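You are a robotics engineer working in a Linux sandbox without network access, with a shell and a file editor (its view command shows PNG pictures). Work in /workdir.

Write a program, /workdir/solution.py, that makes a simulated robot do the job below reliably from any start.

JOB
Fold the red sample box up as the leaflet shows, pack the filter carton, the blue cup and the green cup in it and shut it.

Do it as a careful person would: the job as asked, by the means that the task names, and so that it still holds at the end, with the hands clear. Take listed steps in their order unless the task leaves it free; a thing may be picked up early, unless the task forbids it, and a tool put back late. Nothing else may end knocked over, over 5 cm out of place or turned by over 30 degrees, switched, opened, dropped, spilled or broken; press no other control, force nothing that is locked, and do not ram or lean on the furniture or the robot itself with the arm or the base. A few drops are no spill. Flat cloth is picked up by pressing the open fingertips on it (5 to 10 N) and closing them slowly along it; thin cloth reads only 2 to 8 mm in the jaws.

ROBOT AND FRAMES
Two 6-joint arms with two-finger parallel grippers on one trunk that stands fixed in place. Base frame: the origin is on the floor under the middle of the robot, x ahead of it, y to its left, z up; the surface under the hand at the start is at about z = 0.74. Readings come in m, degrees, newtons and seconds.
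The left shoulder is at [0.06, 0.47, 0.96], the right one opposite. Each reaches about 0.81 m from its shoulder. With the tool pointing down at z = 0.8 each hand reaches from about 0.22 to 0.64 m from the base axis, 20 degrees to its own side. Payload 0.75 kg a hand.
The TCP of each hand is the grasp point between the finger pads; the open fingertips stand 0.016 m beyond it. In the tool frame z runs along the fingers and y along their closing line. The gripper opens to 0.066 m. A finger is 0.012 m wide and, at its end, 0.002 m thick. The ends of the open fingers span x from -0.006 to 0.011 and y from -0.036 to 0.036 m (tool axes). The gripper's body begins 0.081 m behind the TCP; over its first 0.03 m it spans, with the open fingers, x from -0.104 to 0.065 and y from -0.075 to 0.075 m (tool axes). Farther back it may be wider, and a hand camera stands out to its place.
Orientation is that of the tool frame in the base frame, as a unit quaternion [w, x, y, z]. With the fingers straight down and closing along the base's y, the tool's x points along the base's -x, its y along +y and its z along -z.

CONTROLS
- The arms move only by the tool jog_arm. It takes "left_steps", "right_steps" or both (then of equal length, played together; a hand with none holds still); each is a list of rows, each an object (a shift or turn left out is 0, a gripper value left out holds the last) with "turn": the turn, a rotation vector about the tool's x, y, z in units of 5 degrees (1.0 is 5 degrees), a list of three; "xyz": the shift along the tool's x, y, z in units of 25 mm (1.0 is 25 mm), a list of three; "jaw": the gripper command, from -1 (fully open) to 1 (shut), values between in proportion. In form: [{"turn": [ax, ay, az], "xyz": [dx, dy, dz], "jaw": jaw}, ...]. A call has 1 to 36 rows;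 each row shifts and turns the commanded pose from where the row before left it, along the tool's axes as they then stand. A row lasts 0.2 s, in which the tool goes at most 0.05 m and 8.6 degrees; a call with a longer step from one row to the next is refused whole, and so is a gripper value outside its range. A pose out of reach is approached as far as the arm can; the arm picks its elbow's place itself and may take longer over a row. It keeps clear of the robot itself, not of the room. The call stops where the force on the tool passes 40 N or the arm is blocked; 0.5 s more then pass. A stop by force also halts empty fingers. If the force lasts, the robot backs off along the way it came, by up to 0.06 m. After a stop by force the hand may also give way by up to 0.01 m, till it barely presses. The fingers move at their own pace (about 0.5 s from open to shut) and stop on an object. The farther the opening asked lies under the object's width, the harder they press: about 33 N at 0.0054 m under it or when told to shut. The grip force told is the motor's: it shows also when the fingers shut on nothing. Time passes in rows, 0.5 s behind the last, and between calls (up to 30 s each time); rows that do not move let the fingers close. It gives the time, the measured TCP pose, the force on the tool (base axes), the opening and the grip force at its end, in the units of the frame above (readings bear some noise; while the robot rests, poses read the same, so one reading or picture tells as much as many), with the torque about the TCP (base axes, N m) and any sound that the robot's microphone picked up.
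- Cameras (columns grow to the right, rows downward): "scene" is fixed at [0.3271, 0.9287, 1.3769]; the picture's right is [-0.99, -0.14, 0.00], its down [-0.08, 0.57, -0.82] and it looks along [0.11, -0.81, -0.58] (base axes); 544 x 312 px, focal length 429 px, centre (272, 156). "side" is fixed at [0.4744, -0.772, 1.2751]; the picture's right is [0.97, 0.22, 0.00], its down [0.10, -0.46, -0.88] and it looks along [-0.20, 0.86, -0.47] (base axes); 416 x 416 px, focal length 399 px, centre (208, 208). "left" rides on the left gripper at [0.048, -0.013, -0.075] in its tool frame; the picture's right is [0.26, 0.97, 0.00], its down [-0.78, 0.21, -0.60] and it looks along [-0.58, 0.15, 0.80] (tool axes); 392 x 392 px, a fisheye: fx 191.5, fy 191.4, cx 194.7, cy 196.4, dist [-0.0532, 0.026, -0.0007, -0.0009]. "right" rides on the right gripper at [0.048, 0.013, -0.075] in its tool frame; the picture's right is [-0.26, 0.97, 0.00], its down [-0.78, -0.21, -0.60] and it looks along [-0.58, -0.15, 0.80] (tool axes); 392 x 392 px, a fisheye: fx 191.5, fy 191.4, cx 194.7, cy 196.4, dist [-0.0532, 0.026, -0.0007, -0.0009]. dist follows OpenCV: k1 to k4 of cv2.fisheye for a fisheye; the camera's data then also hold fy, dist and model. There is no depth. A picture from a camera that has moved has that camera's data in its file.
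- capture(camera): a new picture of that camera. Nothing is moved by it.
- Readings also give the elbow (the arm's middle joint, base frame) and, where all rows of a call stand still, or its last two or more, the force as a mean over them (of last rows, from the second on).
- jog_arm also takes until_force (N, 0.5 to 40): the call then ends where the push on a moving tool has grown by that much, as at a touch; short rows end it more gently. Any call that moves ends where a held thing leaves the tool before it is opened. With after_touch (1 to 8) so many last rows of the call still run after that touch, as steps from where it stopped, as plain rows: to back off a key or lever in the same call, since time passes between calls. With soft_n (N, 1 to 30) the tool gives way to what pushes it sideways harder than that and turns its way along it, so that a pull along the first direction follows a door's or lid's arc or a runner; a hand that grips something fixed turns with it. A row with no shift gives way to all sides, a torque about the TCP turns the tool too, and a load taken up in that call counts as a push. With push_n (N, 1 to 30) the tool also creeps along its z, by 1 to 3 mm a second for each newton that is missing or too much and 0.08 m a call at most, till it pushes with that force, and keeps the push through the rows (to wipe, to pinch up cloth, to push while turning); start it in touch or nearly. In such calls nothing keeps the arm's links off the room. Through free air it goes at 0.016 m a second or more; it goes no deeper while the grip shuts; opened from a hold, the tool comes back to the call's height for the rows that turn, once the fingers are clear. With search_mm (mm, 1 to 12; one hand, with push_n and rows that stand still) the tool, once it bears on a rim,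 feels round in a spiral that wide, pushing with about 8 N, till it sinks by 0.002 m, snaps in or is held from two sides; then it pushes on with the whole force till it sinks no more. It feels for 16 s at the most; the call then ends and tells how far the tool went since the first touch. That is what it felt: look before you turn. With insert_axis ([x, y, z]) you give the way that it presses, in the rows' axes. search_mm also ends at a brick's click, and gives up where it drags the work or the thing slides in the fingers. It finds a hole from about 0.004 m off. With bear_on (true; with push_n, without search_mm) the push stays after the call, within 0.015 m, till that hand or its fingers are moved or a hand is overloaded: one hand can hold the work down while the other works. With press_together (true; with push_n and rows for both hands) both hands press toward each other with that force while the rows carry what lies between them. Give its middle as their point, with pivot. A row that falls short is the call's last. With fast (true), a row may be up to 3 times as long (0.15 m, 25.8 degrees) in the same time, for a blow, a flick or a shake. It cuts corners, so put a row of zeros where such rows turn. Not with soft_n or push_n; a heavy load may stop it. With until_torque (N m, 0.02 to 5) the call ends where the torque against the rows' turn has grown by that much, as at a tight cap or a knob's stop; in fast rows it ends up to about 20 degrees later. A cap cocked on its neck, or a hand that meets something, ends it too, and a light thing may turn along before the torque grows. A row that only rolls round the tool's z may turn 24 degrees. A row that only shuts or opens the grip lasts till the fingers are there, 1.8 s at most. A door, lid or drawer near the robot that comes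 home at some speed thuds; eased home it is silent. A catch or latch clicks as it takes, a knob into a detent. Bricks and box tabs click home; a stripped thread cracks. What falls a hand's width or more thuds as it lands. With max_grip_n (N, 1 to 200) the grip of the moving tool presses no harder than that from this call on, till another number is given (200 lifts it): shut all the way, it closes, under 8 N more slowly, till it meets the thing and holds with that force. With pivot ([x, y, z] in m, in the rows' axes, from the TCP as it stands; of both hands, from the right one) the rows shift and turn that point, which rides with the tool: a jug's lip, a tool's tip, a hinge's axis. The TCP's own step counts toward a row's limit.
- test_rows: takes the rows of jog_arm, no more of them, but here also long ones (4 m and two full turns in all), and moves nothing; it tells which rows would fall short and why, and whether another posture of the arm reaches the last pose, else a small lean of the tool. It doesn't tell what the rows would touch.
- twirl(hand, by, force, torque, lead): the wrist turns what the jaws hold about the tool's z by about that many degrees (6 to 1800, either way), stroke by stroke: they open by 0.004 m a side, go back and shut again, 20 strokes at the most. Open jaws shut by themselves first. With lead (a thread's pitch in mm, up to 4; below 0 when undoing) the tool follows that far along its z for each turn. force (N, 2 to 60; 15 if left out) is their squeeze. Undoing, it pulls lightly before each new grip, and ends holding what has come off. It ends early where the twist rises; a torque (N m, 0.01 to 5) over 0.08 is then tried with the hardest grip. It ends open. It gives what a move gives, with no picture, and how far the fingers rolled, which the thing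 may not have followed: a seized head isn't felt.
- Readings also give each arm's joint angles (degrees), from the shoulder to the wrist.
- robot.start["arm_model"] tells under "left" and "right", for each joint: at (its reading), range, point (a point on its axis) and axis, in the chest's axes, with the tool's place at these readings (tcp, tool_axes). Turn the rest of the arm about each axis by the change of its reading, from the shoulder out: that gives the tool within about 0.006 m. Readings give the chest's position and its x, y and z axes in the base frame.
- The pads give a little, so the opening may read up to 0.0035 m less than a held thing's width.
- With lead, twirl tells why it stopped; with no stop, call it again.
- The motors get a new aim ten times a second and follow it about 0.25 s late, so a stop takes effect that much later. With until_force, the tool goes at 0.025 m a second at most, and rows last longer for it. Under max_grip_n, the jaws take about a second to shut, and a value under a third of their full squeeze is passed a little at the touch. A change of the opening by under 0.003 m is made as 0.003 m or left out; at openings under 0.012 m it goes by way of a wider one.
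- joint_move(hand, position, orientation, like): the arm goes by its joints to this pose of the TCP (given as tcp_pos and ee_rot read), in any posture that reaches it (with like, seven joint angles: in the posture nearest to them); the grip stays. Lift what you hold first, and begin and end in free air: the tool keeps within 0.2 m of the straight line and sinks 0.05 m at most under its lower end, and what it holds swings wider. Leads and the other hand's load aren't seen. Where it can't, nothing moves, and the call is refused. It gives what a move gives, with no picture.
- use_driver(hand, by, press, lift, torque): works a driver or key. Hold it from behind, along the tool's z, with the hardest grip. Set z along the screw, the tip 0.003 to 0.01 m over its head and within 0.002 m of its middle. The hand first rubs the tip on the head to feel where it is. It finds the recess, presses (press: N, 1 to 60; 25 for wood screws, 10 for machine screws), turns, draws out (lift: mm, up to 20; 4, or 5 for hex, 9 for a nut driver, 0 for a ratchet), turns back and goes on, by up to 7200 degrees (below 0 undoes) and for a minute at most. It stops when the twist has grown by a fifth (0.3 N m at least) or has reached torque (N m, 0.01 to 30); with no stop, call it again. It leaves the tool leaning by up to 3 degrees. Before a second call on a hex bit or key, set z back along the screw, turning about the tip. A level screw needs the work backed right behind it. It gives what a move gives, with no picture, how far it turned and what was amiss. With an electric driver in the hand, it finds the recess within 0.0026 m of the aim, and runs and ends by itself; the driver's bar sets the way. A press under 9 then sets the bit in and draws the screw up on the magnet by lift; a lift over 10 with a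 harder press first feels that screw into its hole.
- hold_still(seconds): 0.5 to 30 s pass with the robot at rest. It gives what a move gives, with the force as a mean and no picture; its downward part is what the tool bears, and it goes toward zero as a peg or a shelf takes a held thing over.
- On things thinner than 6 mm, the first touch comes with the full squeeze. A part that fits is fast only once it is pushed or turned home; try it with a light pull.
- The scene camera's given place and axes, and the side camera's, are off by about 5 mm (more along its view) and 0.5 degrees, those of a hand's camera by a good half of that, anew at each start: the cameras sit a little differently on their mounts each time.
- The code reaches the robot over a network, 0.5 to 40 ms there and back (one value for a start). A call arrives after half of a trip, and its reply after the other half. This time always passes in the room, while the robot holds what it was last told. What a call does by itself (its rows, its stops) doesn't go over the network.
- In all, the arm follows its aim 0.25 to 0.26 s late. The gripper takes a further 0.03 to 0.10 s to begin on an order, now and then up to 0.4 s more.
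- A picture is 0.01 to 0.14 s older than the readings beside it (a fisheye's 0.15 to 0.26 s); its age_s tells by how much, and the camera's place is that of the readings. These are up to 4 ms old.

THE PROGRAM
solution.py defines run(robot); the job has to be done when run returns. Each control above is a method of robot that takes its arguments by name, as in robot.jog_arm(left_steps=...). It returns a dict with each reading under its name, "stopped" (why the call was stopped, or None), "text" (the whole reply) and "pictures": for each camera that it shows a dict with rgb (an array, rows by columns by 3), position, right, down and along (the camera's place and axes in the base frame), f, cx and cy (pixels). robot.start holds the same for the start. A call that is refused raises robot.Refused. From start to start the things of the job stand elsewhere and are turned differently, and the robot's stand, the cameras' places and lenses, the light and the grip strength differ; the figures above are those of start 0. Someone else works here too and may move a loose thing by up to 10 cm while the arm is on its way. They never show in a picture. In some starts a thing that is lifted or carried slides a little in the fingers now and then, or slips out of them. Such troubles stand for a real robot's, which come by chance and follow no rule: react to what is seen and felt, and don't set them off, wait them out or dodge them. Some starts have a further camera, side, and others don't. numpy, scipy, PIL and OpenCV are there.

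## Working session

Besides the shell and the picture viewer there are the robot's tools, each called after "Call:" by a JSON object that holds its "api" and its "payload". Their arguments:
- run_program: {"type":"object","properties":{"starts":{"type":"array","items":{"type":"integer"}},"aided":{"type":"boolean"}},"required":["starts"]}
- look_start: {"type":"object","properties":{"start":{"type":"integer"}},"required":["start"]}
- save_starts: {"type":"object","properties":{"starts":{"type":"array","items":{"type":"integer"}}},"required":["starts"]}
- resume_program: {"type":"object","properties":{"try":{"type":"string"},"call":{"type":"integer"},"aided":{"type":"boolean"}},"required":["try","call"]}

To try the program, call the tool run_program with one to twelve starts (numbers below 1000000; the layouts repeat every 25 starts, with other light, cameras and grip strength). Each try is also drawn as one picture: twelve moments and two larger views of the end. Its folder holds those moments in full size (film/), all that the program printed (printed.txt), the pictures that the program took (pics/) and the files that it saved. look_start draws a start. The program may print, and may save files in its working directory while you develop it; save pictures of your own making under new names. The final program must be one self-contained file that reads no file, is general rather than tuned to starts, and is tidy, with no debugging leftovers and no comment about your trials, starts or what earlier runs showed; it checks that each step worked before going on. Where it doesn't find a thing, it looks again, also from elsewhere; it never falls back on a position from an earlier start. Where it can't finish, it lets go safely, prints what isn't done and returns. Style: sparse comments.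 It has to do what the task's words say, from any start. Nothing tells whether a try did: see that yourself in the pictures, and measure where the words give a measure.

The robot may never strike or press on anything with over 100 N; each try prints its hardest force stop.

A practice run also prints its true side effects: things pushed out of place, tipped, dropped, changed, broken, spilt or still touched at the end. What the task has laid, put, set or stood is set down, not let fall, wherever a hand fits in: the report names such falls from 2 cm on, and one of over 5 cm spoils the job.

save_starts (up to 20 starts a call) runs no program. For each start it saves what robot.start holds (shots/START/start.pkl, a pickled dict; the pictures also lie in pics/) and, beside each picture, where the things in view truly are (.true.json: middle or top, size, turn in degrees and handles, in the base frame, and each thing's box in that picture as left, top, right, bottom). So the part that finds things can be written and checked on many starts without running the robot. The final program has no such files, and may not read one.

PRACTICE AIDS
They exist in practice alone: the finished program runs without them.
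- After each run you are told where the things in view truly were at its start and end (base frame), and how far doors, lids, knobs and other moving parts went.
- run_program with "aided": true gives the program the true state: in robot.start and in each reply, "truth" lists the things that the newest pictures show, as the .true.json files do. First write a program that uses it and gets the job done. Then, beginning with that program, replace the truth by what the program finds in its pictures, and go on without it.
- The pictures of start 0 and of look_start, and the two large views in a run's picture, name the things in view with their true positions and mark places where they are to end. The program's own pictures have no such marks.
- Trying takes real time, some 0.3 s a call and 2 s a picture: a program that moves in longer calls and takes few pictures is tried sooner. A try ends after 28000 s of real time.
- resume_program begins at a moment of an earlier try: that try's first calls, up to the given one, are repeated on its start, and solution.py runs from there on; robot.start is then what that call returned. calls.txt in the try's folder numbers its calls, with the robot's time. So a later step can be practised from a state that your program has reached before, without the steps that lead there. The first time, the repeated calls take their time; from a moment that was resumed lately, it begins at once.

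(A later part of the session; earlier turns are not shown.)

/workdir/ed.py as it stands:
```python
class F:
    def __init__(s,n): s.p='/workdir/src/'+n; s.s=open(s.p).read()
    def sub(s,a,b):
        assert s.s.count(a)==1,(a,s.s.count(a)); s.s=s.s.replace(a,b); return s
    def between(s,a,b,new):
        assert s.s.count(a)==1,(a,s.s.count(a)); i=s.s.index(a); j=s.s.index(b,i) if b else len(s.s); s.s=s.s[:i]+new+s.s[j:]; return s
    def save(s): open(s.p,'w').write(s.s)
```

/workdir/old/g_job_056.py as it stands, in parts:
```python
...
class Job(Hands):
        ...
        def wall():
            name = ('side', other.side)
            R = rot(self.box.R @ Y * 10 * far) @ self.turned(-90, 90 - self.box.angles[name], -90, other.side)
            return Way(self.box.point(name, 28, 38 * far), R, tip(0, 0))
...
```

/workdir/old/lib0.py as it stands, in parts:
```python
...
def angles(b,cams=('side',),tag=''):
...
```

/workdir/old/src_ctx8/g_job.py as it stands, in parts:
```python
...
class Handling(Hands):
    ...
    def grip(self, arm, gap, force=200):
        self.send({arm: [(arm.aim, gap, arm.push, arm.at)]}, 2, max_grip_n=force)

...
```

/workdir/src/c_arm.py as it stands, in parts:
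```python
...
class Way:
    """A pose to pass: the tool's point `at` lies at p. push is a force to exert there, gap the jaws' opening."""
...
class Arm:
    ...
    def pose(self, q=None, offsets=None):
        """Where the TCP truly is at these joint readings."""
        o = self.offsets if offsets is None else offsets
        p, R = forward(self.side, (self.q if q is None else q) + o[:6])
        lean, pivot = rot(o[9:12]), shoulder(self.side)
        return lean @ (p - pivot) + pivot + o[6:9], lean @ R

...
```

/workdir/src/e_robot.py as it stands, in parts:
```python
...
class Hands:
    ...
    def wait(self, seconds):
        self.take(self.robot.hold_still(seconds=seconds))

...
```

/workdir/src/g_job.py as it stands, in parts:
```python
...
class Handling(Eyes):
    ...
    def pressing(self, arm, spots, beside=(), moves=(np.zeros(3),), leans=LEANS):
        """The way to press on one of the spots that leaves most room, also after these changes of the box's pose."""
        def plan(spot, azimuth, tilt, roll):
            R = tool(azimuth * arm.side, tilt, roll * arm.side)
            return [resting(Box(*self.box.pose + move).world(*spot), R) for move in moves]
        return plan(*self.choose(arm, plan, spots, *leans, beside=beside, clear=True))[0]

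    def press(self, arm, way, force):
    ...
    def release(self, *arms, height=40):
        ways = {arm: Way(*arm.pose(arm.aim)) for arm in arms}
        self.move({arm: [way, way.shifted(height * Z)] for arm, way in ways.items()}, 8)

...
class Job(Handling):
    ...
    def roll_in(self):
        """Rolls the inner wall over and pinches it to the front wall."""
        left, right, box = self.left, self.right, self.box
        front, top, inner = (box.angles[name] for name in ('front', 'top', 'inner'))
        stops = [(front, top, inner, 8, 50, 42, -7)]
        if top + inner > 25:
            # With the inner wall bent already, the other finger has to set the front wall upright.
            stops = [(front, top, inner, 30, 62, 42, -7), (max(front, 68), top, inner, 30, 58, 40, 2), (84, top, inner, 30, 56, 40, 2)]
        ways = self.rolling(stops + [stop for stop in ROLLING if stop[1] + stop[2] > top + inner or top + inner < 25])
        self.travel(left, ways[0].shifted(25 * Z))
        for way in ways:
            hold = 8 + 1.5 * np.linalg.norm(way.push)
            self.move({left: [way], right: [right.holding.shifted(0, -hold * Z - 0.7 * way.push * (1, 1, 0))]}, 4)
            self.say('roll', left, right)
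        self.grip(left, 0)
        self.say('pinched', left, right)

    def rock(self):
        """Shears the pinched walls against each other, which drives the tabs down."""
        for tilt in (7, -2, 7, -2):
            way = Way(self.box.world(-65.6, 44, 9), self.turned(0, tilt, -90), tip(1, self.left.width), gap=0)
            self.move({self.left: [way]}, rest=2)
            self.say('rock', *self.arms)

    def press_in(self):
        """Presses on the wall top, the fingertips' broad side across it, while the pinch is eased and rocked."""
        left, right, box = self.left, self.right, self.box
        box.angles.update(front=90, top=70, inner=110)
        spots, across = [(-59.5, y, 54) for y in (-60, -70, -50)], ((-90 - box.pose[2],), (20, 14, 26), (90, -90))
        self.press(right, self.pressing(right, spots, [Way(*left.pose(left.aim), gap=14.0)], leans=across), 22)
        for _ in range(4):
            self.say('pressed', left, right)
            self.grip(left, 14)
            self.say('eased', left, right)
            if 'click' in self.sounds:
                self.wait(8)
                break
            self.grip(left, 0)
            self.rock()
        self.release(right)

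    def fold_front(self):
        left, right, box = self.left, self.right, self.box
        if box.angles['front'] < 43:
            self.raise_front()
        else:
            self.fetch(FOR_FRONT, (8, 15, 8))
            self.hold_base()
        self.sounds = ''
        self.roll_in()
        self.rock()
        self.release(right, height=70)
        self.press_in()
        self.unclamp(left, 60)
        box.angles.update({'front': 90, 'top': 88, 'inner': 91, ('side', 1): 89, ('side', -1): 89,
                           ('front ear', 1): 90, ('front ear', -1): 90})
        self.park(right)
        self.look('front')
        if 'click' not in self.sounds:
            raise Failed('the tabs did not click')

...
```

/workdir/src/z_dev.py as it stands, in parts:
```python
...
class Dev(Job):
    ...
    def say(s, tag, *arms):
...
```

```bash
cd /workdir && cat src/e_robot.py
```

```text
# ---------------------------------------------------------------- moving

PLATE = vec(-300, -700, 767), vec(186, 700, 843)
TALL = 270.0
ATTEMPTS = 5
ASTRAY = vec(0.9, 2.4, 1.7, 1.8, 1.5, 2.2)


class Stopped(Failed):
    pass


class Hands:
    """Both arms, what stands round them, and moves that keep clear of it."""

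    def __init__(self, robot):
        self.robot, self.sounds = robot, ''
        self.left, self.right = self.arms = [Arm(name, robot.start) for name in SIGN]
        self.box, self.items = Box(380, -60, 0), {name: Item(name) for name in SIZES}
        self.obstacles, self.in_hand, self.holder = None, None, self.left
        self.lens = {name: Camera(picture) for name, picture in robot.start['pictures'].items()}
        self.fixed = {name: np.zeros(6) for name in self.lens if name not in SIGN}  # each fixed camera's correction

    def other(self, arm):
        return self.left if arm is self.right else self.right

    def take(self, reply):
        for arm in self.arms:
            arm.read(reply)
        self.sounds += str(reply.get('heard') or '')
        return reply

    def wait(self, seconds):
        self.take(self.robot.hold_still(seconds=seconds))

    def picture(self, name):
        camera = Camera(self.robot.capture(camera=name)['pictures'][name])
        if name in SIGN:
            camera.p, camera.R = getattr(self, name).camera_pose()
        else:
            camera.move(self.fixed[name])
        return camera

    def pictures(self):
        self.wait(0.5)
        return [self.picture(name) for name in (*self.fixed, *SIGN)]

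    def send(self, steps, rest=0, **options):
        """Plays each arm's steps (joints, opening, push, point pushed with), then rest rows that stand still."""
        steps = {arm: s + [s[-1]] * rest for arm, s in steps.items()}
        done, count = 0, len(next(iter(steps.values())))
        for _ in range(30):
            rows = {arm.name + '_steps': [arm.row(*step) for step in s[done:done + 36]] for arm, s in steps.items()}
            reply = self.take(self.robot.jog_arm(**rows, **options))
            stopped = reply['stopped']
            if 'out of reach' in reply['text']:
                for arm in steps:
                    arm.restart()
                raise Stopped('a hand does not reach')
            if stopped:
                # A stop drops the commands of both arms. Card that gives way in the jaws causes one, too.
                steps = {arm: steps.get(arm) or [(arm.aim, arm.gap, arm.push, arm.at)] * count for arm in self.arms}
                for arm in self.arms:
                    arm.restart()
                if 'left the tool' not in stopped or any(arm.carrying for arm in self.arms):
                    break
            done += max(int(re.search(r'row (\d+)', stopped + ' row 1')[1]) - 1, 0) if stopped else 36
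            if done >= count:
                return
        raise Stopped(stopped)

    def move(self, paths, pace=12, rest=0):
        """Takes each arm straight through its list of ways, pace mm a row."""
        steps = {arm: [(arm.aim, arm.gap, arm.push)] for arm in paths}
        for ways in zip(*paths.values()):
            legs = [(arm, way, *arm.pose(steps[arm][-1][0]), *steps[arm][-1][1:3]) for arm, way in zip(paths, ways)]
            n = max(max(1, np.linalg.norm(way.tcp - p) / pace, np.linalg.norm(rotvec(R.T @ way.R)) / 5,
                        np.linalg.norm(way.push - push) / 4) for _, way, p, R, _, push in legs)
            for t in np.linspace(0, 1, int(np.ceil(n)) + 1)[1:]:
                for arm, way, p, R, gap, push in legs:
                    turn, point = R @ rot(rotvec(R.T @ way.R) * t), p + R @ way.at
                    q = arm.joints(point + (way.point - point) * t - turn @ way.at, turn)
                    opening = gap if way.gap is None else gap + (way.gap - gap) * t
                    steps[arm].append((q, opening, push + (way.push - push) * t, way.at))
        self.send({arm: s[1:] for arm, s in steps.items()}, rest)

    def grip(self, arm, gap, force=200):
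        self.send({arm: [(arm.aim, gap, arm.push, arm.at)]}, 2, max_grip_n=force)

    def settle(self, arm, within=1.0):
        for _ in range(4):
            if np.linalg.norm(arm.pose()[0] - arm.pose(arm.aim)[0]) < within:
                break
            arm.correct()
            self.send({arm: [(arm.aim, arm.gap)]}, 1)

    def room_distance(self, points):
        near = block_distance(points, *PLATE)
        beside = map_coordinates(self.obstacles, ((points - GROUND[0, 0])[..., :2] / CELL).T, order=1, mode='nearest')
        near = np.minimum(near, np.maximum(beside.T, points[..., 2] - TABLE - TALL))
        for name, item in self.items.items():
            if name != self.in_hand:
                near = np.minimum(near, item.distance(points))
        return near

    def clearance(self, arm, q):
        points, other = arm.body(q), self.other(arm)
        return min(points[:, 2].min() - TABLE, self.room_distance(points).min(), self.box.distance(points).min(),
                   apart((*arm.pose(q), arm.gap), (*other.pose(other.aim), other.gap)))

    def travel(self, arm, way, rest=0):
        """Through free air to a way, by the joints and over whatever lies between."""
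        if way.gap is not None and way.gap < arm.gap:
            arm.gap = way.gap
        ends = [arm.pose(arm.aim), (way.tcp, way.R)]
        home = unit((shoulder(arm.side) - way.tcp) * [1, 1, 0])
        best, route = -np.inf, None
        for shift in (0 * Z, 40 * Z, 80 * Z, 140 * Z, 80 * Z + 80 * home, 200 * Z + 60 * home):
            stops = [arm.aim, *(arm.joints(p + shift, R) for p, R in ends), arm.joints(*ends[1])]
            path = np.vstack([np.linspace(a, b, 2 + int(self.rows_between(arm, a, b)))[1:]
                              for a, b in zip(stops, stops[1:]) if abs(b - a).max() > 1e-3] or [stops[-1]])
            room = np.array([self.clearance(arm, q) for q in [arm.aim, *path]])
            places = np.array([arm.pose(q)[0] for q in [arm.aim, *path]])
            need = np.minimum(*(room[end] + np.linalg.norm(places - places[end], axis=1) / 4 for end in (0, -1)))
            score = (room - np.minimum(need, 22)).min() - 5 * max(0, 15 - path[:, 2].min())
            if score > best:
                best, route = score, path
            if score > -2:
                break
        if best < -2: log('TIGHT', arm.name, best)
        steps = [(q, arm.gap) for q in route]
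        if way.gap is not None and way.gap != arm.gap:
            steps += [(route[-1], way.gap)] * 3
        self.send({arm: steps}, rest)
        if (abs(arm.q - arm.aim) > ASTRAY).any():
            self.align(arm, arm.aim)
        elif way.tcp[2] < TABLE + 190:
            arm.learn()

    def align(self, arm, q):
        """Sets the arm's command anew: rows are relative, so one that fell short shifts all later ones."""
        p, R = forward(arm.side, q - arm.middle)
        self.take(self.robot.joint_move(hand=arm.name, position=(p / 1000).tolist(), like=arm.readings,
                                        orientation=np.roll(Rotation.from_matrix(R).as_quat(), 1).tolist()))
        arm.restart()
        arm.sent, arm.aim = q - arm.middle, q

    @staticmethod
    def rows_between(arm, a, b):
        v = np.array([jacobian(arm.side, q) @ (b - a) for q in (a, (a + b) / 2, b)])
        return max(np.linalg.norm(v[:, :3], axis=1).max() / 30, np.linalg.norm(v[:, 3:], axis=1).max() / 6.5,
                   abs(b - a).max() / 7)

    def park(self, arm):
        self.travel(arm, Way(vec(290, 310 * arm.side, 950), tool(-70 * arm.side, 22), gap=OPEN))

    def let_go(self):
        """Takes the hands off whatever they touch, the one that holds the box last; an item in the jaws is set down."""
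        for arm in self.arms:
            arm.restart()
        for arm in (self.other(self.holder), self.holder):
            p, R = arm.pose()
            if arm.carrying and arm.width > 25:
                with contextlib.suppress(Stopped):
                    self.move({arm: [Way(p + Z * (TABLE + 12 - arm.where(tip(0, 0))[2]), R)]}, 4)
            if arm.carrying:
                self.items[self.in_hand].pose, self.in_hand, arm.carrying = None, None, False
            self.grip(arm, min(max(arm.width + 12, 24), OPEN))
            p, R = arm.pose()
            self.move({arm: [Way(p - 45 * R[:, 2] + 10 * Z, R)]}, 8)
            self.say('backed', arm)
            self.park(arm)
            self.align(arm, arm.aim)
            self.say('parked', arm)

    def rate(self, arm, ways, beside=(), clear=False, floor=-np.inf):
        """The least room that the ways leave to the joints' limits, the surroundings, the other hand and (clear) the box."""
        joints = np.array([arm.joints(way.tcp, way.R) for way in ways])
        room = min(30, 2 * min(map(slack, joints)), 120 - abs(np.diff(joints, axis=0)).max(initial=0))
        for way in ways:
            if room > floor:
                gap = way.gap or 0.0
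                points = way.tcp + hull(gap) @ way.R.T
                room = min(room, self.room_distance(points).min(), points[hull(gap)[:, 2] < -40, 2].min() - TABLE,
                           *(apart((way.tcp, way.R, gap), (w.tcp, w.R, w.gap or 0.0)) for w in beside))
                if clear and way is ways[0]:
                    room = min(room, 2 * self.box.distance(points[points[:, 2] > way.point[2] + 15]).min())
        return room

    def choose(self, arm, plan, *options, beside=(), clear=False, enough=30):
        """Of the plan's options, each in order of preference, those that leave most room."""
        best, choice = -np.inf, None
        for index in sorted(itertools.product(*(range(len(o)) for o in options)), key=sum):
            values = [o[i] for o, i in zip(options, index)]
            if enough - sum(index) > best:
                room = min(enough, self.rate(arm, plan(*values), beside, clear, best + sum(index))) - sum(index)
                if room > best:
                    best, choice = room, values
        log('choice', arm.name, choice, best)
        return choice


# ---------------------------------------------------------------- looking

VIEWS = ((-50, 0, 0), (-75, 15, 70), (-50, 30, 110), (-30, 10, -40), (-85, 35, -90), (-85, 15, -130))


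class Eyes(Hands):
    def view_of(self, arm, R, points, heights):
        """A clear pose, turned as R, from which the hand's camera sees most of the points."""
        camera = copy.copy(self.lens[arm.name])
        centre, best, choice = points.mean(0), -np.inf, None
        for dx, dy, z in itertools.product(range(-200, 121, 40), range(-80, 241, 40), heights):
            way = Way(vec(centre[0] + dx, centre[1] + dy * arm.side, TABLE + z), R, gap=OPEN)
            camera.p, camera.R = way.tcp + R @ arm.mount[0], R @ arm.mount[1]
            pixels = camera.project(points)
            seen = camera.covers(pixels, 15) & ((pixels[:, 1] < 140) | (abs(pixels[:, 0] - 195) < 60))
            score = (seen * np.minimum(1, 230 / np.linalg.norm(points - camera.p, axis=1)) ** 2).mean()
            if score > max(best, 0) and slack(arm.joints(way.tcp, R)) >= 0 and self.clearance(arm, arm.joints(way.tcp, R)) > 35:
                best, choice = score, way
        return choice

    def views(self, points, turns=VIEWS[:1], heights=(170, 210)):
        """Each hand's pictures of the points, with its joint readings."""
        shots = []
        for arm in self.arms:
            for azimuth, tilt, roll in turns:
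                way = self.view_of(arm, tool(azimuth * arm.side, tilt, roll * arm.side), points, heights)
                if way:
                    self.travel(arm, way, rest=3)
                    shots.append((arm, arm.q, self.picture(arm.name)))
            self.park(arm)
        return shots

    def look(self, *unsure, span=120, guesses=({},), more=()):
        """Updates the items, the box's pose and the unsure creases; returns how far the box was from where it was thought."""
        cameras = [*more, *self.pictures()]
        for name, item in self.items.items():
            item.locate(cameras, self.in_hand == name)
        box, seen = self.box, follow([Sight(camera) for camera in cameras], self.box, unsure, span, guesses)
        if seen is None:
            raise Failed('the box is not to be seen')
        change, box.pose, box.angles = seen.pose - box.pose, seen.pose, seen.angles
        return np.linalg.norm(change * (1, 1, 2))

    def check(self, *unsure):
        """A last look before touching the box."""
        if self.look(*unsure, span=16) > 14:
            raise Failed('the box has moved')

    def seek(self, item):
        ring = np.c_[COMPASS.T * 120, np.full(24, TABLE)]
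        for spot in (self.box.pose * (1, 1, 0), (430, -380, 0), (430, 240, 0)):
            if item.pose is None:
                item.locate([shot[2] for shot in self.views(ring + spot)])
        if item.pose is None:
            raise Failed(f'the {item.name} is not to be seen')

    def inspect(self, creases):
        """A thorough look from both sides, taking nothing for granted about the creases."""
        guesses = [{}] + [dict.fromkeys(creases, angle) for angle in (0.0, 50.0, 89.0) if creases]
        with contextlib.suppress(Failed):
            self.look(*creases, guesses=guesses)
        shots = self.views(folded(self.box.stacked(), *FACES), VIEWS[:2])
        self.look(*creases, guesses=guesses, more=[shot[2] for shot in shots])
        for item in self.items.values():
            self.seek(item)

    def find_blank(self, cameras):
        self.box.pose = search_pose([Sight(camera) for camera in cameras], Box(380, -60, 0), vec(220, 280, 80))
        self.obstacles = map_obstacles(cameras, self.box, self.items.values())

    def calibrate(self, shots):
        """Fits the arms' errors and the blank's pose to the hands' pictures; tells whether they agree."""
        fingers = {}
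        for arm in self.arms:
            cameras = [camera for a, _, camera in shots if a is arm]
            if len(cameras) < 3:
                return False
            move, firmness = arm.fit_fingers(cameras)
            fingers[arm] = move, weights(firmness, vec(0.4, 0.4, 0.4, 0.1, 0.1, 0.1))
        for search in (10, 3):
            views = []
            for arm, q, camera in shots:
                camera.p, camera.R = arm.camera_pose(q)
                found = sight_blank(camera, self.box, search)
                if found:
                    camera.move(found[0])
                    views.append((arm, q, (self.box.local(camera.p), self.box.R.T @ camera.R),
                                  weights(found[1], vec(0.4, 0.4, 0.4, 0.08, 0.08, 0.08))))
            self.box.pose, misfits = fit_arms(self.arms, views, fingers, self.box.pose)
        log('cal', self.box.pose, misfits)
        return all(sum(view[0] is arm and misfit < 6 for view, misfit in zip(views, misfits)) >= 3 for arm in self.arms)

    def align_cameras(self, before, after):
        """Corrects the fixed cameras by the blank's outline; tells whether it lay still between their pictures."""
        rim, moves = self.box.world(RIM), {}
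        for name, first, last in zip(self.fixed, before, after):
            found = [sight_blank(camera, self.box, 2, (1, 0.6)) for camera in (first, last)]
            if all(found):
                moves[name] = found[1][0]
                if abs(first.project(rim, found[0][0]) - last.project(rim, found[1][0])).mean() > 0.6:
                    return False
        log('fixed', *moves.items())
        if moves:
            self.fixed = moves
        return bool(moves)

    def survey(self):
        """Finds the flat blank and measures the errors of the arms and the cameras against its outline."""
        self.find_blank(self.lens.values())
        for arm in self.arms:
            self.align(arm, arm.q)
        for _ in range(ATTEMPTS):
            try:
                for arm in self.arms:
                    arm.offsets = np.zeros(18)
                    self.park(arm)
                before = self.pictures()
                self.find_blank(before)
                shots = self.views(self.box.world(RIM), VIEWS, (110, 150))
                if self.calibrate(shots) and self.align_cameras(before, self.pictures()):
                    break
            except Stopped:
                self.let_go()
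        else:
            raise Failed('the flat blank could not be measured')
        cameras = [shot[2] for shot in shots] + self.pictures()
        for item in self.items.values():
            item.locate(cameras)
        self.obstacles = map_obstacles(cameras, self.box, self.items.values())
        for item in self.items.values():
            self.seek(item)
```

```bash
cd /workdir && cat src/z_dev.py; cat go Q S; cat final.py; ./S 083_start38 10
```

```text
# ================================================================ development harness
import pickle, base64, zlib, time, io, traceback
LOG = open('log.txt', 'w'); REC = []; TRUTH = {}; JOB = []; FAULTS = {}
def log(*a):
    f = lambda x: np.round(x, 1).tolist() if isinstance(x, (np.ndarray, float, np.floating)) else x
    print(*[f(x) for x in a], file=LOG, flush=True)
SHORT = {'front wall': 'front', 'wall top': 'top', 'inner wall': 'inner', 'back wall': 'back', 'lid': 'lid', 'lid flap': 'flap'}
for _n, _s in SIGN.items():
    SHORT.update({_n + ' side': ('side', _s), _n + ' front ear': ('front ear', _s), _n + ' back ear': ('back ear', _s), _n + ' lid wing': ('wing', _s)})
def wrap(a): return (a + 180) % 360 - 180
def abbr(k): return k if isinstance(k, str) else ''.join(w[0] for w in k[0].split()) + 'LR'[k[1] < 0]
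class Proxy:
    def __init__(s, r, n=0, names=None): s.r, s.n, s.start, s.Refused = r, n, r.start, r.Refused; s.note(r.start); s.start_names = names or list(r.start['pictures'])
    def note(s, rep):
        s.t = rep.get('time_s', getattr(s, 't', 0))
        for t in rep.get('truth') or []: TRUTH[t['name']] = dict(t, n=s.n)
    def __getattr__(s, k):
        def f(**a):
            if k == 'joint_move': log('align', a['hand'], [f.name for f in traceback.extract_stack()][-5:-2], *([JOB[0].__dict__[a['hand']].q - JOB[0].__dict__[a['hand']].aim] if JOB else []))
            s.n += 1; rep = getattr(s.r, k)(**a); s.note(rep); s.last = rep
            if rep.get('stopped'): log('STOP', rep['stopped'][:150])
            if rep.get('heard'): log('HEARD', rep['heard'])
            if 'out of reach' in rep.get('text', ''): log('SHORT', s.n, [f.name for f in traceback.extract_stack()][-5:-2], re.findall(r'(\w+) hand out of reach.*\((row.*)', rep['text']), len(a.get('left_steps') or a.get('right_steps') or []))
            return rep
        return f
def true_angles(): return {SHORT[n[15:]]: t['now'] for n, t in TRUTH.items() if n[15:] in SHORT and 'now' in t}
def true_pose():
    b = TRUTH['red sample box']; return vec(b['centre'][0] * 1000, b['centre'][1] * 1000, wrap(b['yaw'] + 90))
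def freeze(o):
    class P(pickle.Pickler):
        def persistent_id(s, x):
            if isinstance(x, Proxy): return 'robot'
            if isinstance(x, type) and globals().get(x.__name__) is x and x.__module__ == Proxy.__module__: return 'class ' + x.__name__
    f = io.BytesIO(); P(f).dump(o); return base64.b64encode(zlib.compress(f.getvalue())).decode()
def thaw(txt, robot):
    class U(pickle.Unpickler):
        def persistent_load(s, k): return robot if k == 'robot' else globals()[k[6:]]
    return U(io.BytesIO(zlib.decompress(base64.b64decode(txt)))).load()
class Dev(Job):
    gauge = np.zeros(3); tag = ''; in_hand = None
    holder = property(lambda s: s.__dict__.get('_h', s.left), lambda s, v: s.__dict__.__setitem__('_h', v))
    def say(s, tag, *arms):
        a = true_angles(); o = []
        for arm in arms:
            at = arm.at; p, R = arm.pose(arm.aim); o += [arm.name[0], 'aim', s.box.local(p + R @ at), 'err', (arm.where(at) - p - R @ at) @ s.box.R, 'F', (arm.force @ s.box.R).round(), 'w', round(arm.width, 1)]
        d = true_pose() + s.gauge - s.box.pose if TRUTH else np.zeros(3); b = TRUTH.get('red sample box', {})
        ch = {k: v for k, v in a.items() if abs(v - s.__dict__.setdefault('said', {}).get(k, 0)) > 0.6}; s.said.update(ch)
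        log(f'[{s.robot.t:.0f}]', tag, *o, ' '.join(f'{abbr(k)}={v:.0f}' for k, v in ch.items()), *(['box', d.round()] if abs(d).max() > 1.5 else []), *(['tilt', b.get('tilt'), b['centre'][2]] if b.get('tilt') else []))
        for key in FAULTS:
            if key in (tag, f'{s.step}{tag}'):
                FAULTS[key] -= 1
                if FAULTS[key] == 0: raise Failed('INJECTED ' + key)
    record = True; step = 0
    def errors(s):
        if not TRUTH: return []
        e = s.box.pose - true_pose() - s.gauge; e[:2] = e[:2] @ s.box.R[:2, :2]; a = true_angles(); o = ['err', e]
        o += [f'{abbr(k)}={v:.0f}({a[k]:.0f})' for k, v in s.box.angles.items() if k in a and (abs(v - a[k]) > 6 or k in s.unsure)]
        for n, i in s.items.items():
            d = None if i.pose is None else i.pose[:2] - vec(*TRUTH[n]['centre'][:2]) * 1000 - s.gauge[:2] if n in TRUTH else np.zeros(2)
            if d is None or abs(d).max() > 7: o += [n[:5], d, i.error]
        return o
    def look(s, *a, **k):
        s.unsure = a; s.tag = [f.name for f in traceback.extract_stack() if f.name not in ('look', 'check')][-1]
        try: d = super().look(*a, **k)
        except Failed: log(f'[{s.robot.t:.0f}] LOST', s.tag, *s.errors()); raise
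        log(f'[{s.robot.t:.0f}] look', s.tag, f'd={d:.0f}', *(s.errors() or [s.box.pose, *[f'{abbr(k)}={s.box.angles[k]:.0f}' for k in a]])); return d
    def work(s, first=0, last=99, marks=True):
        items = s.items; s.items = {n: Item(n) for n in SIZES}
        for n, i in s.items.items(): i.pose = items[n].pose if n in items and items[n].pose is not None else np.zeros(3)
        steps = list(s.steps()); s.items = items
        for i, (what, *step) in enumerate(steps):
            if first <= i <= last:
                if marks: s.mark(str(i))
                s.step = i; log('STEP', i, what); s.ensure(*step); s.say('done')
        s.mark(str(last + 1))
    def picture(s, name):
        camera = super().picture(name)
        if s.record: REC.append(dict(q=[a.q for a in s.arms], cam=name, tag=s.tag, camera=dict(camera.__dict__), truth=dict(TRUTH), angles=true_angles(), pose=true_pose() + s.gauge if TRUTH else None, belief=(s.box.pose.copy(), dict(s.box.angles)), gaps=[a.width for a in s.arms], unsure=s.__dict__.get('unsure'), offsets=[a.offsets for a in s.arms], gauge=s.gauge, time=s.robot.t, items={n: i.pose for n, i in s.items.items()}))
        return camera
    def snap(s, tag): s.tag = tag; s.pictures()
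    def survey(s):
        s.tag = 'survey'; s.unsure = ()
        if DROP_SIDE(s.robot.start): s.fixed.pop('side', None); s.lens.pop('side', None); log('NO SIDE')
        super().survey()
        if TRUTH: s.gauge = s.box.pose - true_pose(); log('gauge', s.gauge, *s.errors())
    def mark(s, name):
        log('MARK', name, s.robot.n)
        for c in s.lens.values(): c.rgb = np.zeros_like(c.rgb)
        open(f'state_{name}.txt', 'w').write(repr((s.robot.n, freeze((s.__dict__, TRUTH)), s.robot.start_names)))
def DROP_SIDE(start): return int(start['pictures']['scene']['rgb'].sum()) % 2
def run(robot):
    t0 = time.time(); job = None
    global STATE, STAGE
    if STATE:
        STATE, STAGE = STATE[min(STATE, key=lambda t: abs(t - robot.start['time_s']))]
        robot = Proxy(robot, STATE[0], STATE[2]); job = Test.__new__(Test); d, T = thaw(STATE[1], robot); job.__dict__.update(d); T.update(TRUTH); TRUTH.update(T)
    else: job = Test(Proxy(robot))
    JOB.append(job)
    try: job.test(STAGE)
    except Exception: log(*[l.strip()[:160] for l in traceback.format_exc().split('\n') if 'File' in l and 'line' in l or 'Error' in l or 'Failed' in l or 'Refused' in l][1:]); job.snap('error')
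    finally:
        pickle.dump(REC, open('rec.pkl', 'wb')); log('END', job.robot.n, job.robot.t, 'real', round(time.time() - t0))
#!/bin/bash
# [X='python'] ./go last [run:mark ...]
cd /workdir; l=$1; shift; python3 mk.py x8.py "$@"; echo "LAST=$l" >> solution.py; echo "$X" >> solution.py
#!/bin/bash
# ./Q run# : one-line digests per start: troubles, prise attempts, top/inner history
for d in runs/$1_start*; do echo "== $(basename $d) $(grep END $d/log.txt)"
grep -E "SHORT|TROUBLE|NOT DONE|LOST|File|STEP|TIGHT" $d/log.txt | awk '/^STEP/{s=$2; next} {print "  S" s, $0}' | cut -c1-110 | head -8
awk '/^STEP [45] /{f=1; printf " |"} /^STEP 6 /{f=0} f&&/ prising /{if(match($0,/s[LR]=[0-9]+/)){v=substr($0,RSTART+3,RLENGTH-3); if(v+0>m)m=v+0}} f&&/ prised|TROUBLE stopped/{printf " %d%s", m, (/TROUBLE/?"!":""); m=0} END{printf "  "}' $d/log.txt
awk '/^STEP 10 /{f=1} /^STEP 11 /{f=0} f&&/HEARD/{printf "CLICK "} f&&/ (roll|pinched|rock|eased|done) /{if(match($0,/front=[0-9]+/))a=substr($0,RSTART+6,RLENGTH-6); if(match($0,/top=[0-9]+/))b=substr($0,RSTART+4,RLENGTH-4); if(match($0,/inner=[0-9]+/))c=substr($0,RSTART+6,RLENGTH-6); if(b>10&&$2!="rock")printf "%s%s/%s/%s ", ($2=="roll"?"":$2":"),a,b,c} END{print ""}' $d/log.txt; done
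#!/bin/bash
# ./S run_dir step [regex] : the log of one step
awk -v s=$2 '/^STEP /{f=($2==s)} f' runs/$1/log.txt | grep -v '^align' | grep -E "${3:-.}" | sed -E 's/ aim \[[^]]*\]//g; s/\.0([],])/\1/g; s/np.float64//g; s/, /,/g' | cut -c1-${W:-170}
"""builds the final solution.py without the development hooks"""
import glob,re,py_compile,sys
src=''.join(open(f).read() for f in sorted(glob.glob('/workdir/src/[a-y]_*.py')))
src=''.join(l for l in src.splitlines(True) if not re.match(r"\s*(if .*: )?(self\.say|log)\(",l))
assert 'say(' not in src and not re.search(r'(?<![.\w])log\(',src) and 'truth' not in src
out=sys.argv[1] if len(sys.argv)>1 else '/workdir/solution.py'
open(out,'w').write(src); py_compile.compile(out,doraise=True); print(len(src.splitlines()),'lines')
STEP 10 lock the front wall
[667] look clamp d=1 err [-0.1,0.2,-0.1] sR=76(76)
[672] clamped r err [-0.3,1.2,-0.2] F [-6,-5,4] w 1.8  box [0,2,-1]
[677] look slide d=1 err [-0.5,-1.2,0.9]
[682] look raise_front d=1 err [-0.9,-0.1,0.7]
[694] under l err [0.8,0.3,1.3] F [-6,2,6] w 66.0 front=1 sR=79 back=1 box [-0,-3,-1] tilt 2 0.7
choice right [(35,-55,3.0),-50,15,90] 10.2
[698] look press d=4 err [-0.2,-0.3,0.3]
[705] look raise_front d=1 err [-0.8,-0.3,0.7] front=0(8)
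[713] raised l err [-0.8,3,-1.3] F [-17,9,-0] w 66.0 r err [-0.9,1.1,0.2] F [-2,-6,24] w 0.0 feL=89 front=88 back=0 top=5 inner=4 feR=89
[721] look raise_front d=1 err [0,0.1,0.2] front=48(47)
[726] roll l err [-2.4,0.5,-0.5] F [1,-1,6] w 50.1 r err [-0.8,1.5,0.5] F [-2,-4,12] w 0.0 feL=86 front=47 top=1 inner=1 feR=86
[728] roll l err [0.6,0.6,2] F [5,-3,-6] w 52.6 r err [-0.6,1.5,0.1] F [2,2,18] w 0.0 front=70 top=2 inner=2
[731] roll l err [-0.5,2.6,-1.2] F [-11,4,2] w 58.2 r err [-0.6,1.6,0.1] F [3,1,20] w 0.0 feL=93 front=91 top=8 inner=6 feR=93
[733] roll l err [-0,3.7,-1] F [-2,-1,7] w 58.5 r err [-0.5,1.6,0.1] F [1,-4,24] w 0.0 feL=110 front=94 top=15 inner=12 feR=109
[734] roll l err [1,3.5,0.7] F [-0,-1,9] w 58.8 r err [-0.5,1.6,0.1] F [1,-2,20] w 0.0 sL=80 feL=112 top=30 feR=109
[735] roll l err [2.2,3.5,1.5] F [-7,5,8] w 59.0 r err [-0.5,1.7,0.1] F [-1,-3,16] w 0.0 feL=108 top=52 feR=108
[737] roll l err [4.5,3.6,6.4] F [-1,-1,13] w 59.2 r err [-0.4,1.6,0] F [1,2,18] w 0.0 sL=82 feL=110 sR=81 top=57 inner=21 feR=111
[738] roll l err [4.5,2.7,9.6] F [-13,8,17] w 58.9 r err [-0.3,1.6,0] F [-1,-0,19] w 0.0 sL=82 front=93 sR=82 top=50 inner=38
[738] roll l err [5.6,-0.7,14.7] F [-13,10,19] w 54.3 r err [-0.2,1.5,-0] F [-1,2,17] w 0.0 sL=83 sR=83 top=50 inner=42
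[739] roll l err [5.3,-1.3,20.7] F [-21,12,24] w 46.9 r err [-0,1.4,-0.1] F [-3,-1,15] w 0.0 sL=84 feL=110 front=92 sR=84 top=49 inner=46 feR=110
[741] roll l err [8.9,-3,27.8] F [-22,13,26] w 44.1 r err [-0,1.2,0.4] F [-2,-1,14] w 0.0 sL=85 feL=106 sR=85 top=34 inner=69 feR=106
[742] roll l err [9.9,-3.3,30.3] F [0,2,24] w 42.3 r err [-0,1.2,0.4] F [-1,-1,14] w 0.0 feL=104 front=91 top=29 inner=78 feR=105
[743] roll l err [10,-3.6,32.8] F [5,-1,24] w 37.8 r err [0.1,1.2,0.4] F [-3,-2,15] w 0.0 sL=85 feL=102 sR=86 top=21 inner=89 feR=102
[743] roll l err [4,-5.6,16.3] F [2,-0,7] w 28.1 r err [0.5,1,0.6] F [-2,-3,15] w 0.0 sL=86 feL=89 front=88 sR=87 top=52 inner=96 feR=89 box [2,-1,-1]
[745] pinched l err [0.6,-5.8,13.9] F [3,-1,9] w 8.1 r err [3.3,0.1,0.4] F [-2,-2,15] w 0.0 sL=88 front=90 sR=88 top=59 inner=120 box [5,-3,-1]
[746] rock l err [6.6,-5.5,14.6] F [17,-9,6] w 9.5 r err [3.2,0.2,0.5] F [-0,-2,16] w 0.0  box [5,-3,-1]
[747] rock l err [4.7,-5.5,14.8] F [-14,9,15] w 8.1 r err [3.2,0.4,0.4] F [-1,-0,15] w 0.0 top=60 inner=119 box [4,-3,-1]
[749] rock l err [5.9,-5.7,13.5] F [20,-12,3] w 9.5 r err [3,0.6,0.6] F [-1,-1,14] w 0.0 top=59 box [4,-2,-1]
[750] rock l err [3.7,-5.7,13.3] F [-14,8,12] w 8.1 r err [2.9,0.9,0.2] F [-1,-0,13] w 0.0 top=60 box [4,-2,-1]
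choice right [(-59.5,-70,54),(-60.625806489446006),14,90] 20.7
[760] pressed l err [3.8,-5.6,13.2] F [-7,4,12] w 8.1 r err [1.5,-0.5,1.4] F [-1,-7,32] w 0.0  box [4,-2,-1]
[761] eased l err [3.3,-1.8,5.1] F [-4,2,6] w 14.3 r err [1.2,-0.4,0.7] F [-0,-6,29] w 0.0 top=69 inner=106 box [4,-1,-0]
[763] rock l err [1.9,-1,3.9] F [17,-9,-1] w 8.2 r err [-4.5,0.2,0.4] F [-2,-5,28] w 0.0 sL=88 back=-1 top=72 inner=108 box [4,-0,-0] tilt 7 0.7
[765] rock l err [2,-1.1,4.2] F [-16,9,8] w 8.2 r err [2,0.4,0.2] F [-1,-4,25] w 0.0 back=-0 top=75 inner=105 box [4,1,-0]
[766] rock l err [1.1,-0.6,3.4] F [16,-8,-1] w 8.3 r err [-3.6,0.9,0.1] F [-2,-5,28] w 0.0 front=90 back=-1 top=76 inner=104 box [4,1,1] tilt 6 0.7
[767] rock l err [2.1,-0.6,4] F [-16,9,6] w 8.2 r err [2.2,0.9,-0.3] F [1,-2,23] w 0.0 front=90 sR=89 back=-0 top=79 inner=102 box [4,1,-0]
[767] pressed l err [2.1,-0.6,4] F [-16,9,6] w 8.2 r err [2.2,0.9,-0.3] F [1,-2,23] w 0.0  box [4,1,-0]
HEARD click,click
[769] eased l err [0.6,-0.3,-0.5] F [-16,9,4] w 14.3 r err [2.2,0.9,-0.8] F [-1,-3,23] w 0.0 top=82 inner=97 box [4,1,-0]
[788] look fold_front d=3 err [-1.7,0.6,-0.3] front=89(89)
[788] done front=89 top=83 inner=96
MARK 11 483
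END 483 787.9 real 465
```

```bash
cd /workdir && cp -r src old/src_083 && cat x8.py && python3 - <<'E'
from ed import F
f=F('g_job.py')
f.sub('''            self.say('roll', left, right)
        self.grip(left, 0)
        self.say('pinched', left, right)
''','''            self.say('roll', left, right)
''')
f.sub('''        """Rolls the inner wall over and pinches it to the front wall."""''','''        """Rolls the inner wall over, till it lies in the jaws with the front wall."""''')
f.between('''    def press_in(self):''','''    def fold_front(self):''','''    def press_in(self):
        """Presses on the wall top, the fingertips' broad side across it, while the walls are pinched, rocked and eased."""
        left, right, box = self.left, self.right, self.box
        box.angles.update(front=90, top=70, inner=110)
        spots, across = [(-59.5, y, 54) for y in (-60, -70, -50)], ((-90 - box.pose[2],), (20, 14, 26), (90, -90))
        self.press(right, self.pressing(right, spots, [Way(*left.pose(left.aim), gap=left.gap)], leans=across), 22)
        for _ in range(4):
            self.say('pressed', left, right)
            self.grip(left, 0)
            self.say('pinched', left, right)
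            if 'click' not in self.sounds:
                self.rock()
            self.grip(left, 14)
            self.say('eased', left, right)
            if 'click' in self.sounds:
                self.wait(8)
                break
        self.release(right)

''')
f.sub('''        self.roll_in()
        self.rock()
        self.release(right, height=70)
''','''        self.roll_in()
        self.release(right, height=70)
        self.say('loose', left)
''')
f.save()
E
sed -n 304,358p src/g_job.py; ./go 10 083_start38:10 083_start7:10 083_start1:10 083_start33:10
```

```text
class Test(Dev):
    def test(s, stage):
        if stage is None: s.survey()
        s.work(int(stage or 0), LAST)

    def roll_in(self):
        """Rolls the inner wall over, till it lies in the jaws with the front wall."""
        left, right, box = self.left, self.right, self.box
        front, top, inner = (box.angles[name] for name in ('front', 'top', 'inner'))
        stops = [(front, top, inner, 8, 50, 42, -7)]
        if top + inner > 25:
            # With the inner wall bent already, the other finger has to set the front wall upright.
            stops = [(front, top, inner, 30, 62, 42, -7), (max(front, 68), top, inner, 30, 58, 40, 2), (84, top, inner, 30, 56, 40, 2)]
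        ways = self.rolling(stops + [stop for stop in ROLLING if stop[1] + stop[2] > top + inner or top + inner < 25])
        self.travel(left, ways[0].shifted(25 * Z))
        for way in ways:
            hold = 8 + 1.5 * np.linalg.norm(way.push)
            self.move({left: [way], right: [right.holding.shifted(0, -hold * Z - 0.7 * way.push * (1, 1, 0))]}, 4)
            self.say('roll', left, right)

    def rock(self):
        """Shears the pinched walls against each other, which drives the tabs down."""
        for tilt in (7, -2, 7, -2):
            way = Way(self.box.world(-65.6, 44, 9), self.turned(0, tilt, -90), tip(1, self.left.width), gap=0)
            self.move({self.left: [way]}, rest=2)
            self.say('rock', *self.arms)

    def press_in(self):
        """Presses on the wall top, the fingertips' broad side across it, while the walls are pinched, rocked and eased."""
        left, right, box = self.left, self.right, self.box
        box.angles.update(front=90, top=70, inner=110)
        spots, across = [(-59.5, y, 54) for y in (-60, -70, -50)], ((-90 - box.pose[2],), (20, 14, 26), (90, -90))
        self.press(right, self.pressing(right, spots, [Way(*left.pose(left.aim), gap=left.gap)], leans=across), 22)
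        for _ in range(4):
            self.say('pressed', left, right)
            self.grip(left, 0)
            self.say('pinched', left, right)
            if 'click' not in self.sounds:
                self.rock()
            self.grip(left, 14)
            self.say('eased', left, right)
            if 'click' in self.sounds:
                self.wait(8)
                break
        self.release(right)

    def fold_front(self):
        left, right, box = self.left, self.right, self.box
        if box.angles['front'] < 43:
            self.raise_front()
        else:
            self.fetch(FOR_FRONT, (8, 15, 8))
            self.hold_base()
        self.sounds = ''
        self.roll_in()
        self.release(right, height=70)
        self.say('loose', left)
        self.press_in()
        self.unclamp(left, 60)
083_start38 395 395 653.9 s capture
083_start7 446 446 713.7 s capture
083_start1 352 352 609.6 s capture
083_start33 462 462 747.4 s capture
```

Call:
{"api": "resume_program", "payload": {"try": "083_start38", "call": 395, "aided": true}}

```text
start 38: the program ran to its end; ended at 776 s after 79 calls; force stops 0; side effects: none; picture: runs/084_start38/film.png
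truly, at the start (base frame, m): red sample box middle [0.293, -0.046, 0.741], turned -93.0 degrees; filter carton middle [0.366, 0.231, 0.755], turned -150.0 degrees; red sample box inside top [0.295, -0.046, 0.743], turned -93.0 degrees; blue cup middle [0.408, -0.249, 0.756], turned -79.0 degrees; green cup middle [0.336, -0.307, 0.754], turned 94.0 degrees; red sample box right back ear middle [0.375, -0.167, 0.741], turned to 0.0 degrees (shut 90.0, open 0.0); red sample box left side middle [0.3, 0.07, 0.741], turned to 0.0 degrees (shut 90.0, open 0.0); red sample box right lid wing middle [0.462, -0.161, 0.741], turned to 0.0 degrees (shut 90.0, open 0.0); red sample box left front ear middle [0.21, 0.075, 0.741], turned to -0.0 degrees (shut 90.0, open 0.0); red sample box left back ear middle [0.388, 0.065, 0.741], turned to 0.0 degrees (shut 90.0, open 0.0); red sample box front wall middle [0.204, -0.041, 0.741], turned to -0.0 degrees (shut 90.0, open 0.0); red sample box right side middle [0.286, -0.162, 0.741], turned to 0.0 degrees (shut 90.0, open 0.0); red sample box back wall middle [0.382, -0.051, 0.741], turned to -0.0 degrees (shut 90.0, open 0.0); red sample box wall top middle [0.177, -0.039, 0.741], turned to -0.0 degrees (shut 90.0, open 0.0); red sample box inner wall middle [0.149, -0.037, 0.741], turned to -0.0 degrees (shut 90.0, open 0.0); red sample box left lid wing middle [0.474, 0.049, 0.741], turned to 0.0 degrees (shut 90.0, open 0.0)
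truly, at the end (base frame, m): red sample box middle [0.372, -0.09, 0.742], turned -120.0 degrees; filter carton middle [0.337, 0.303, 0.755], turned -180.0 degrees; red sample box inside top [0.374, -0.09, 0.743], turned -120.0 degrees; blue cup middle [0.41, -0.508, 0.756], turned -107.0 degrees; green cup middle [0.324, -0.488, 0.754], turned 63.0 degrees; red sample box left front ear middle [0.351, -0.005, 0.767], turned to 89.6 degrees (shut 90.0, open 0.0); red sample box wall top middle [0.32, -0.059, 0.791], turned to 86.3 degrees (shut 90.0, open 0.0); red sample box inner wall middle [0.323, -0.061, 0.767], turned to 92.8 degrees (shut 90.0, open 0.0); red sample box front wall middle [0.317, -0.057, 0.766], turned to 89.4 degrees (shut 90.0, open 0.0); red sample box left side middle [0.419, -0.01, 0.766], turned to 89.0 degrees (shut 90.0, open 0.0); red sample box right front ear middle [0.288, -0.113, 0.767], turned to 89.6 degrees (shut 90.0, open 0.0); red sample box left back ear middle [0.459, -0.065, 0.767], turned to 85.1 degrees (shut 90.0, open 0.0); red sample box right side middle [0.326, -0.169, 0.766], turned to 89.0 degrees (shut 90.0, open 0.0); red sample box right back ear middle [0.394, -0.177, 0.767], turned to 86.1 degrees (shut 90.0, open 0.0); red sample box back wall middle [0.449, -0.134, 0.742], turned to -0.2 degrees (shut 90.0, open 0.0); red sample box lid middle [0.521, -0.176, 0.742], turned to -0.0 degrees (shut 90.0, open 0.0)
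truly, parts that move: red sample box right back ear turns from 90 (shut) to 0 (open) degrees: 0 at the start, -17.5 to 145.2 on the way, 86.1 at the end; red sample box left side turns from 90 (shut) to 0 (open) degrees: 0 at the start, 0 to 138.5 on the way, 89 at the end; red sample box right lid wing turns from 90 (shut) to 0 (open) degrees: 0 at the start, 0 to 1.3 on the way, 1.2 at the end; red sample box left front ear turns from 90 (shut) to 0 (open) degrees: -0 at the start, -8.3 to 145.1 on the way, 89.6 at the end; red sample box left back ear turns from 90 (shut) to 0 (open) degrees: 0 at the start, -8.2 to 144.1 on the way, 85.1 at the end; red sample box front wall turns from 90 (shut) to 0 (open) degrees: -0 at the start, -0 to 94 on the way, 89.4 at the end; red sample box right side turns from 90 (shut) to 0 (open) degrees: 0 at the start, 0 to 142.4 on the way, 89 at the end; red sample box back wall turns from 90 (shut) to 0 (open) degrees: -0 at the start, -2.3 to 1 on the way, -0.2 at the end
```

Call:
{"api": "resume_program", "payload": {"try": "083_start7", "call": 446, "aided": true}}

```text
start 7: the program ran to its end; ended at 1717 s after 566 calls; force stops 1, the hardest at 40 N; side effects: none; picture: runs/085_start7/film.png
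truly, at the start (base frame, m): red sample box middle [0.358, -0.106, 0.741], turned -98.0 degrees; filter carton middle [0.352, 0.176, 0.755], turned -148.0 degrees; red sample box inside top [0.359, -0.106, 0.743], turned -98.0 degrees; blue cup middle [0.311, -0.347, 0.756], turned -165.0 degrees; green cup middle [0.459, -0.377, 0.754], turned 50.0 degrees; red sample box left side middle [0.375, 0.009, 0.741], turned to 0.0 degrees (shut 90.0, open 0.0); red sample box left front ear middle [0.286, 0.022, 0.741], turned to -0.0 degrees (shut 90.0, open 0.0); red sample box left back ear middle [0.462, -0.004, 0.741], turned to 0.0 degrees (shut 90.0, open 0.0); red sample box front wall middle [0.27, -0.093, 0.741], turned to -0.0 degrees (shut 90.0, open 0.0); red sample box wall top middle [0.242, -0.089, 0.741], turned to -0.0 degrees (shut 90.0, open 0.0); red sample box back wall middle [0.445, -0.119, 0.741], turned to -0.0 degrees (shut 90.0, open 0.0); red sample box inner wall middle [0.215, -0.085, 0.741], turned to -0.0 degrees (shut 90.0, open 0.0); red sample box left lid wing middle [0.546, -0.028, 0.741], turned to 0.0 degrees (shut 90.0, open 0.0); red sample box lid middle [0.528, -0.132, 0.741], turned to -0.0 degrees (shut 90.0, open 0.0); red sample box right side middle [0.34, -0.221, 0.741], turned to 0.0 degrees (shut 90.0, open 0.0); red sample box right front ear middle [0.251, -0.208, 0.741], turned to -0.0 degrees (shut 90.0, open 0.0)
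truly, at the end (base frame, m): red sample box middle [0.404, -0.1, 0.742], turned -120.0 degrees; filter carton middle [0.346, 0.296, 0.755], turned 180.0 degrees; red sample box inside top [0.406, -0.101, 0.743], turned -120.0 degrees; blue cup middle [0.41, -0.513, 0.756], turned 168.0 degrees; green cup middle [0.319, -0.492, 0.754], turned 37.0 degrees; red sample box right side middle [0.357, -0.181, 0.766], turned to 84.8 degrees (shut 90.0, open 0.0); red sample box right back ear middle [0.425, -0.19, 0.769], turned to 85.2 degrees (shut 90.0, open 0.0); red sample box right front ear middle [0.316, -0.124, 0.769], turned to 84.1 degrees (shut 90.0, open 0.0); red sample box inner wall middle [0.335, -0.06, 0.801], turned to 59.9 degrees (shut 90.0, open 0.0); red sample box right lid wing middle [0.502, -0.28, 0.742], turned to 0.5 degrees (shut 90.0, open 0.0); red sample box wall top middle [0.32, -0.051, 0.782], turned to 29.1 degrees (shut 90.0, open 0.0); red sample box front wall middle [0.335, -0.06, 0.76], turned to 48.3 degrees (shut 90.0, open 0.0); red sample box back wall middle [0.481, -0.145, 0.742], turned to 0.1 degrees (shut 90.0, open 0.0); box leaflet middle [0.616, 0.305, 0.873], turned -101.0 degrees; red sample box lid middle [0.553, -0.188, 0.742], turned to -0.3 degrees (shut 90.0, open 0.0); red sample box left back ear middle [0.492, -0.075, 0.769], turned to 85.4 degrees (shut 90.0, open 0.0)
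truly, parts that move: red sample box left side turns from 90 (shut) to 0 (open) degrees: 0 at the start, 0 to 140.5 on the way, 84 at the end; red sample box left front ear turns from 90 (shut) to 0 (open) degrees: -0 at the start, -12.5 to 145.6 on the way, 84.1 at the end; red sample box left back ear turns from 90 (shut) to 0 (open) degrees: 0 at the start, -12.4 to 145.9 on the way, 85.4 at the end; red sample box front wall turns from 90 (shut) to 0 (open) degrees: -0 at the start, -0 to 92.1 on the way, 48.3 at the end; red sample box wall top turns from 90 (shut) to 0 (open) degrees: -0 at the start, -0.1 to 90.3 on the way, 29.1 at the end; red sample box back wall turns from 90 (shut) to 0 (open) degrees: -0 at the start, -1.8 to 2 on the way, 0.1 at the end; red sample box inner wall turns from 90 (shut) to 0 (open) degrees: -0 at the start, -0.1 to 101.5 on the way, 59.9 at the end; red sample box left lid wing turns from 90 (shut) to 0 (open) degrees: 0 at the start, 0 to 1.1 on the way, 0.8 at the end
```

Call:
{"api": "resume_program", "payload": {"try": "083_start1", "call": 352, "aided": true}}

```text
start 1: the program ran to its end; ended at 1496 s after 486 calls; force stops 1, the hardest at 40 N; side effects: none; picture: runs/086_start1/film.png
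truly, at the start (base frame, m): red sample box middle [0.368, -0.151, 0.741], turned -58.0 degrees; filter carton middle [0.369, 0.102, 0.755], turned -177.0 degrees; red sample box inside top [0.369, -0.15, 0.743], turned -58.0 degrees; blue cup middle [0.602, -0.297, 0.756], turned -9.0 degrees; green cup middle [0.466, -0.361, 0.754], turned -52.0 degrees; red sample box left side middle [0.307, -0.052, 0.741], turned to 0.0 degrees (shut 90.0, open 0.0); red sample box left back ear middle [0.382, -0.006, 0.741], turned to 0.0 degrees (shut 90.0, open 0.0); red sample box left front ear middle [0.23, -0.099, 0.741], turned to -0.0 degrees (shut 90.0, open 0.0); red sample box right front ear middle [0.352, -0.297, 0.741], turned to -0.0 degrees (shut 90.0, open 0.0); red sample box right side middle [0.429, -0.25, 0.741], turned to 0.0 degrees (shut 90.0, open 0.0); red sample box left lid wing middle [0.462, 0.03, 0.741], turned to 0.0 degrees (shut 90.0, open 0.0); red sample box back wall middle [0.443, -0.104, 0.741], turned to -0.0 degrees (shut 90.0, open 0.0); red sample box front wall middle [0.292, -0.198, 0.741], turned to -0.0 degrees (shut 90.0, open 0.0); red sample box wall top middle [0.268, -0.212, 0.741], turned to -0.0 degrees (shut 90.0, open 0.0); red sample box right back ear middle [0.504, -0.204, 0.741], turned to 0.0 degrees (shut 90.0, open 0.0); red sample box inner wall middle [0.245, -0.227, 0.741], turned to -0.0 degrees (shut 90.0, open 0.0)
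truly, at the end (base frame, m): red sample box middle [0.398, -0.094, 0.742], turned -121.0 degrees; filter carton middle [0.341, 0.299, 0.755], turned -180.0 degrees; red sample box inside top [0.4, -0.095, 0.743], turned -121.0 degrees; blue cup middle [0.407, -0.509, 0.756], turned 13.0 degrees; green cup middle [0.321, -0.489, 0.754], turned -66.0 degrees; red sample box right side middle [0.35, -0.175, 0.766], turned to 84.6 degrees (shut 90.0, open 0.0); red sample box right back ear middle [0.418, -0.184, 0.768], turned to 85.0 degrees (shut 90.0, open 0.0); red sample box right front ear middle [0.311, -0.118, 0.769], turned to 85.3 degrees (shut 90.0, open 0.0); red sample box inner wall middle [0.333, -0.055, 0.801], turned to 62.0 degrees (shut 90.0, open 0.0); red sample box right lid wing middle [0.494, -0.274, 0.742], turned to 0.5 degrees (shut 90.0, open 0.0); red sample box wall top middle [0.317, -0.046, 0.784], turned to 29.1 degrees (shut 90.0, open 0.0); red sample box front wall middle [0.33, -0.054, 0.761], turned to 52.0 degrees (shut 90.0, open 0.0); red sample box back wall middle [0.474, -0.14, 0.742], turned to 0.0 degrees (shut 90.0, open 0.0); red sample box lid middle [0.546, -0.183, 0.742], turned to -0.1 degrees (shut 90.0, open 0.0); red sample box left back ear middle [0.487, -0.07, 0.768], turned to 84.6 degrees (shut 90.0, open 0.0); red sample box left front ear middle [0.377, -0.007, 0.769], turned to 85.3 degrees (shut 90.0, open 0.0)
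truly, parts that move: red sample box left side turns from 90 (shut) to 0 (open) degrees: 0 at the start, 0 to 141.9 on the way, 84.9 at the end; red sample box left back ear turns from 90 (shut) to 0 (open) degrees: 0 at the start, -15.9 to 144.9 on the way, 84.6 at the end; red sample box left front ear turns from 90 (shut) to 0 (open) degrees: -0 at the start, -15.9 to 146 on the way, 85.3 at the end; red sample box right front ear turns from 90 (shut) to 0 (open) degrees: -0 at the start, -14.5 to 145.9 on the way, 85.3 at the end; red sample box right side turns from 90 (shut) to 0 (open) degrees: 0 at the start, 0 to 141.5 on the way, 84.6 at the end; red sample box left lid wing turns from 90 (shut) to 0 (open) degrees: 0 at the start, 0 to 0.8 on the way, 0.5 at the end; red sample box back wall turns from 90 (shut) to 0 (open) degrees: -0 at the start, -1.6 to 1.7 on the way, 0 at the end; red sample box front wall turns from 90 (shut) to 0 (open) degrees: -0 at the start, -0 to 92.6 on the way, 52 at the end
```

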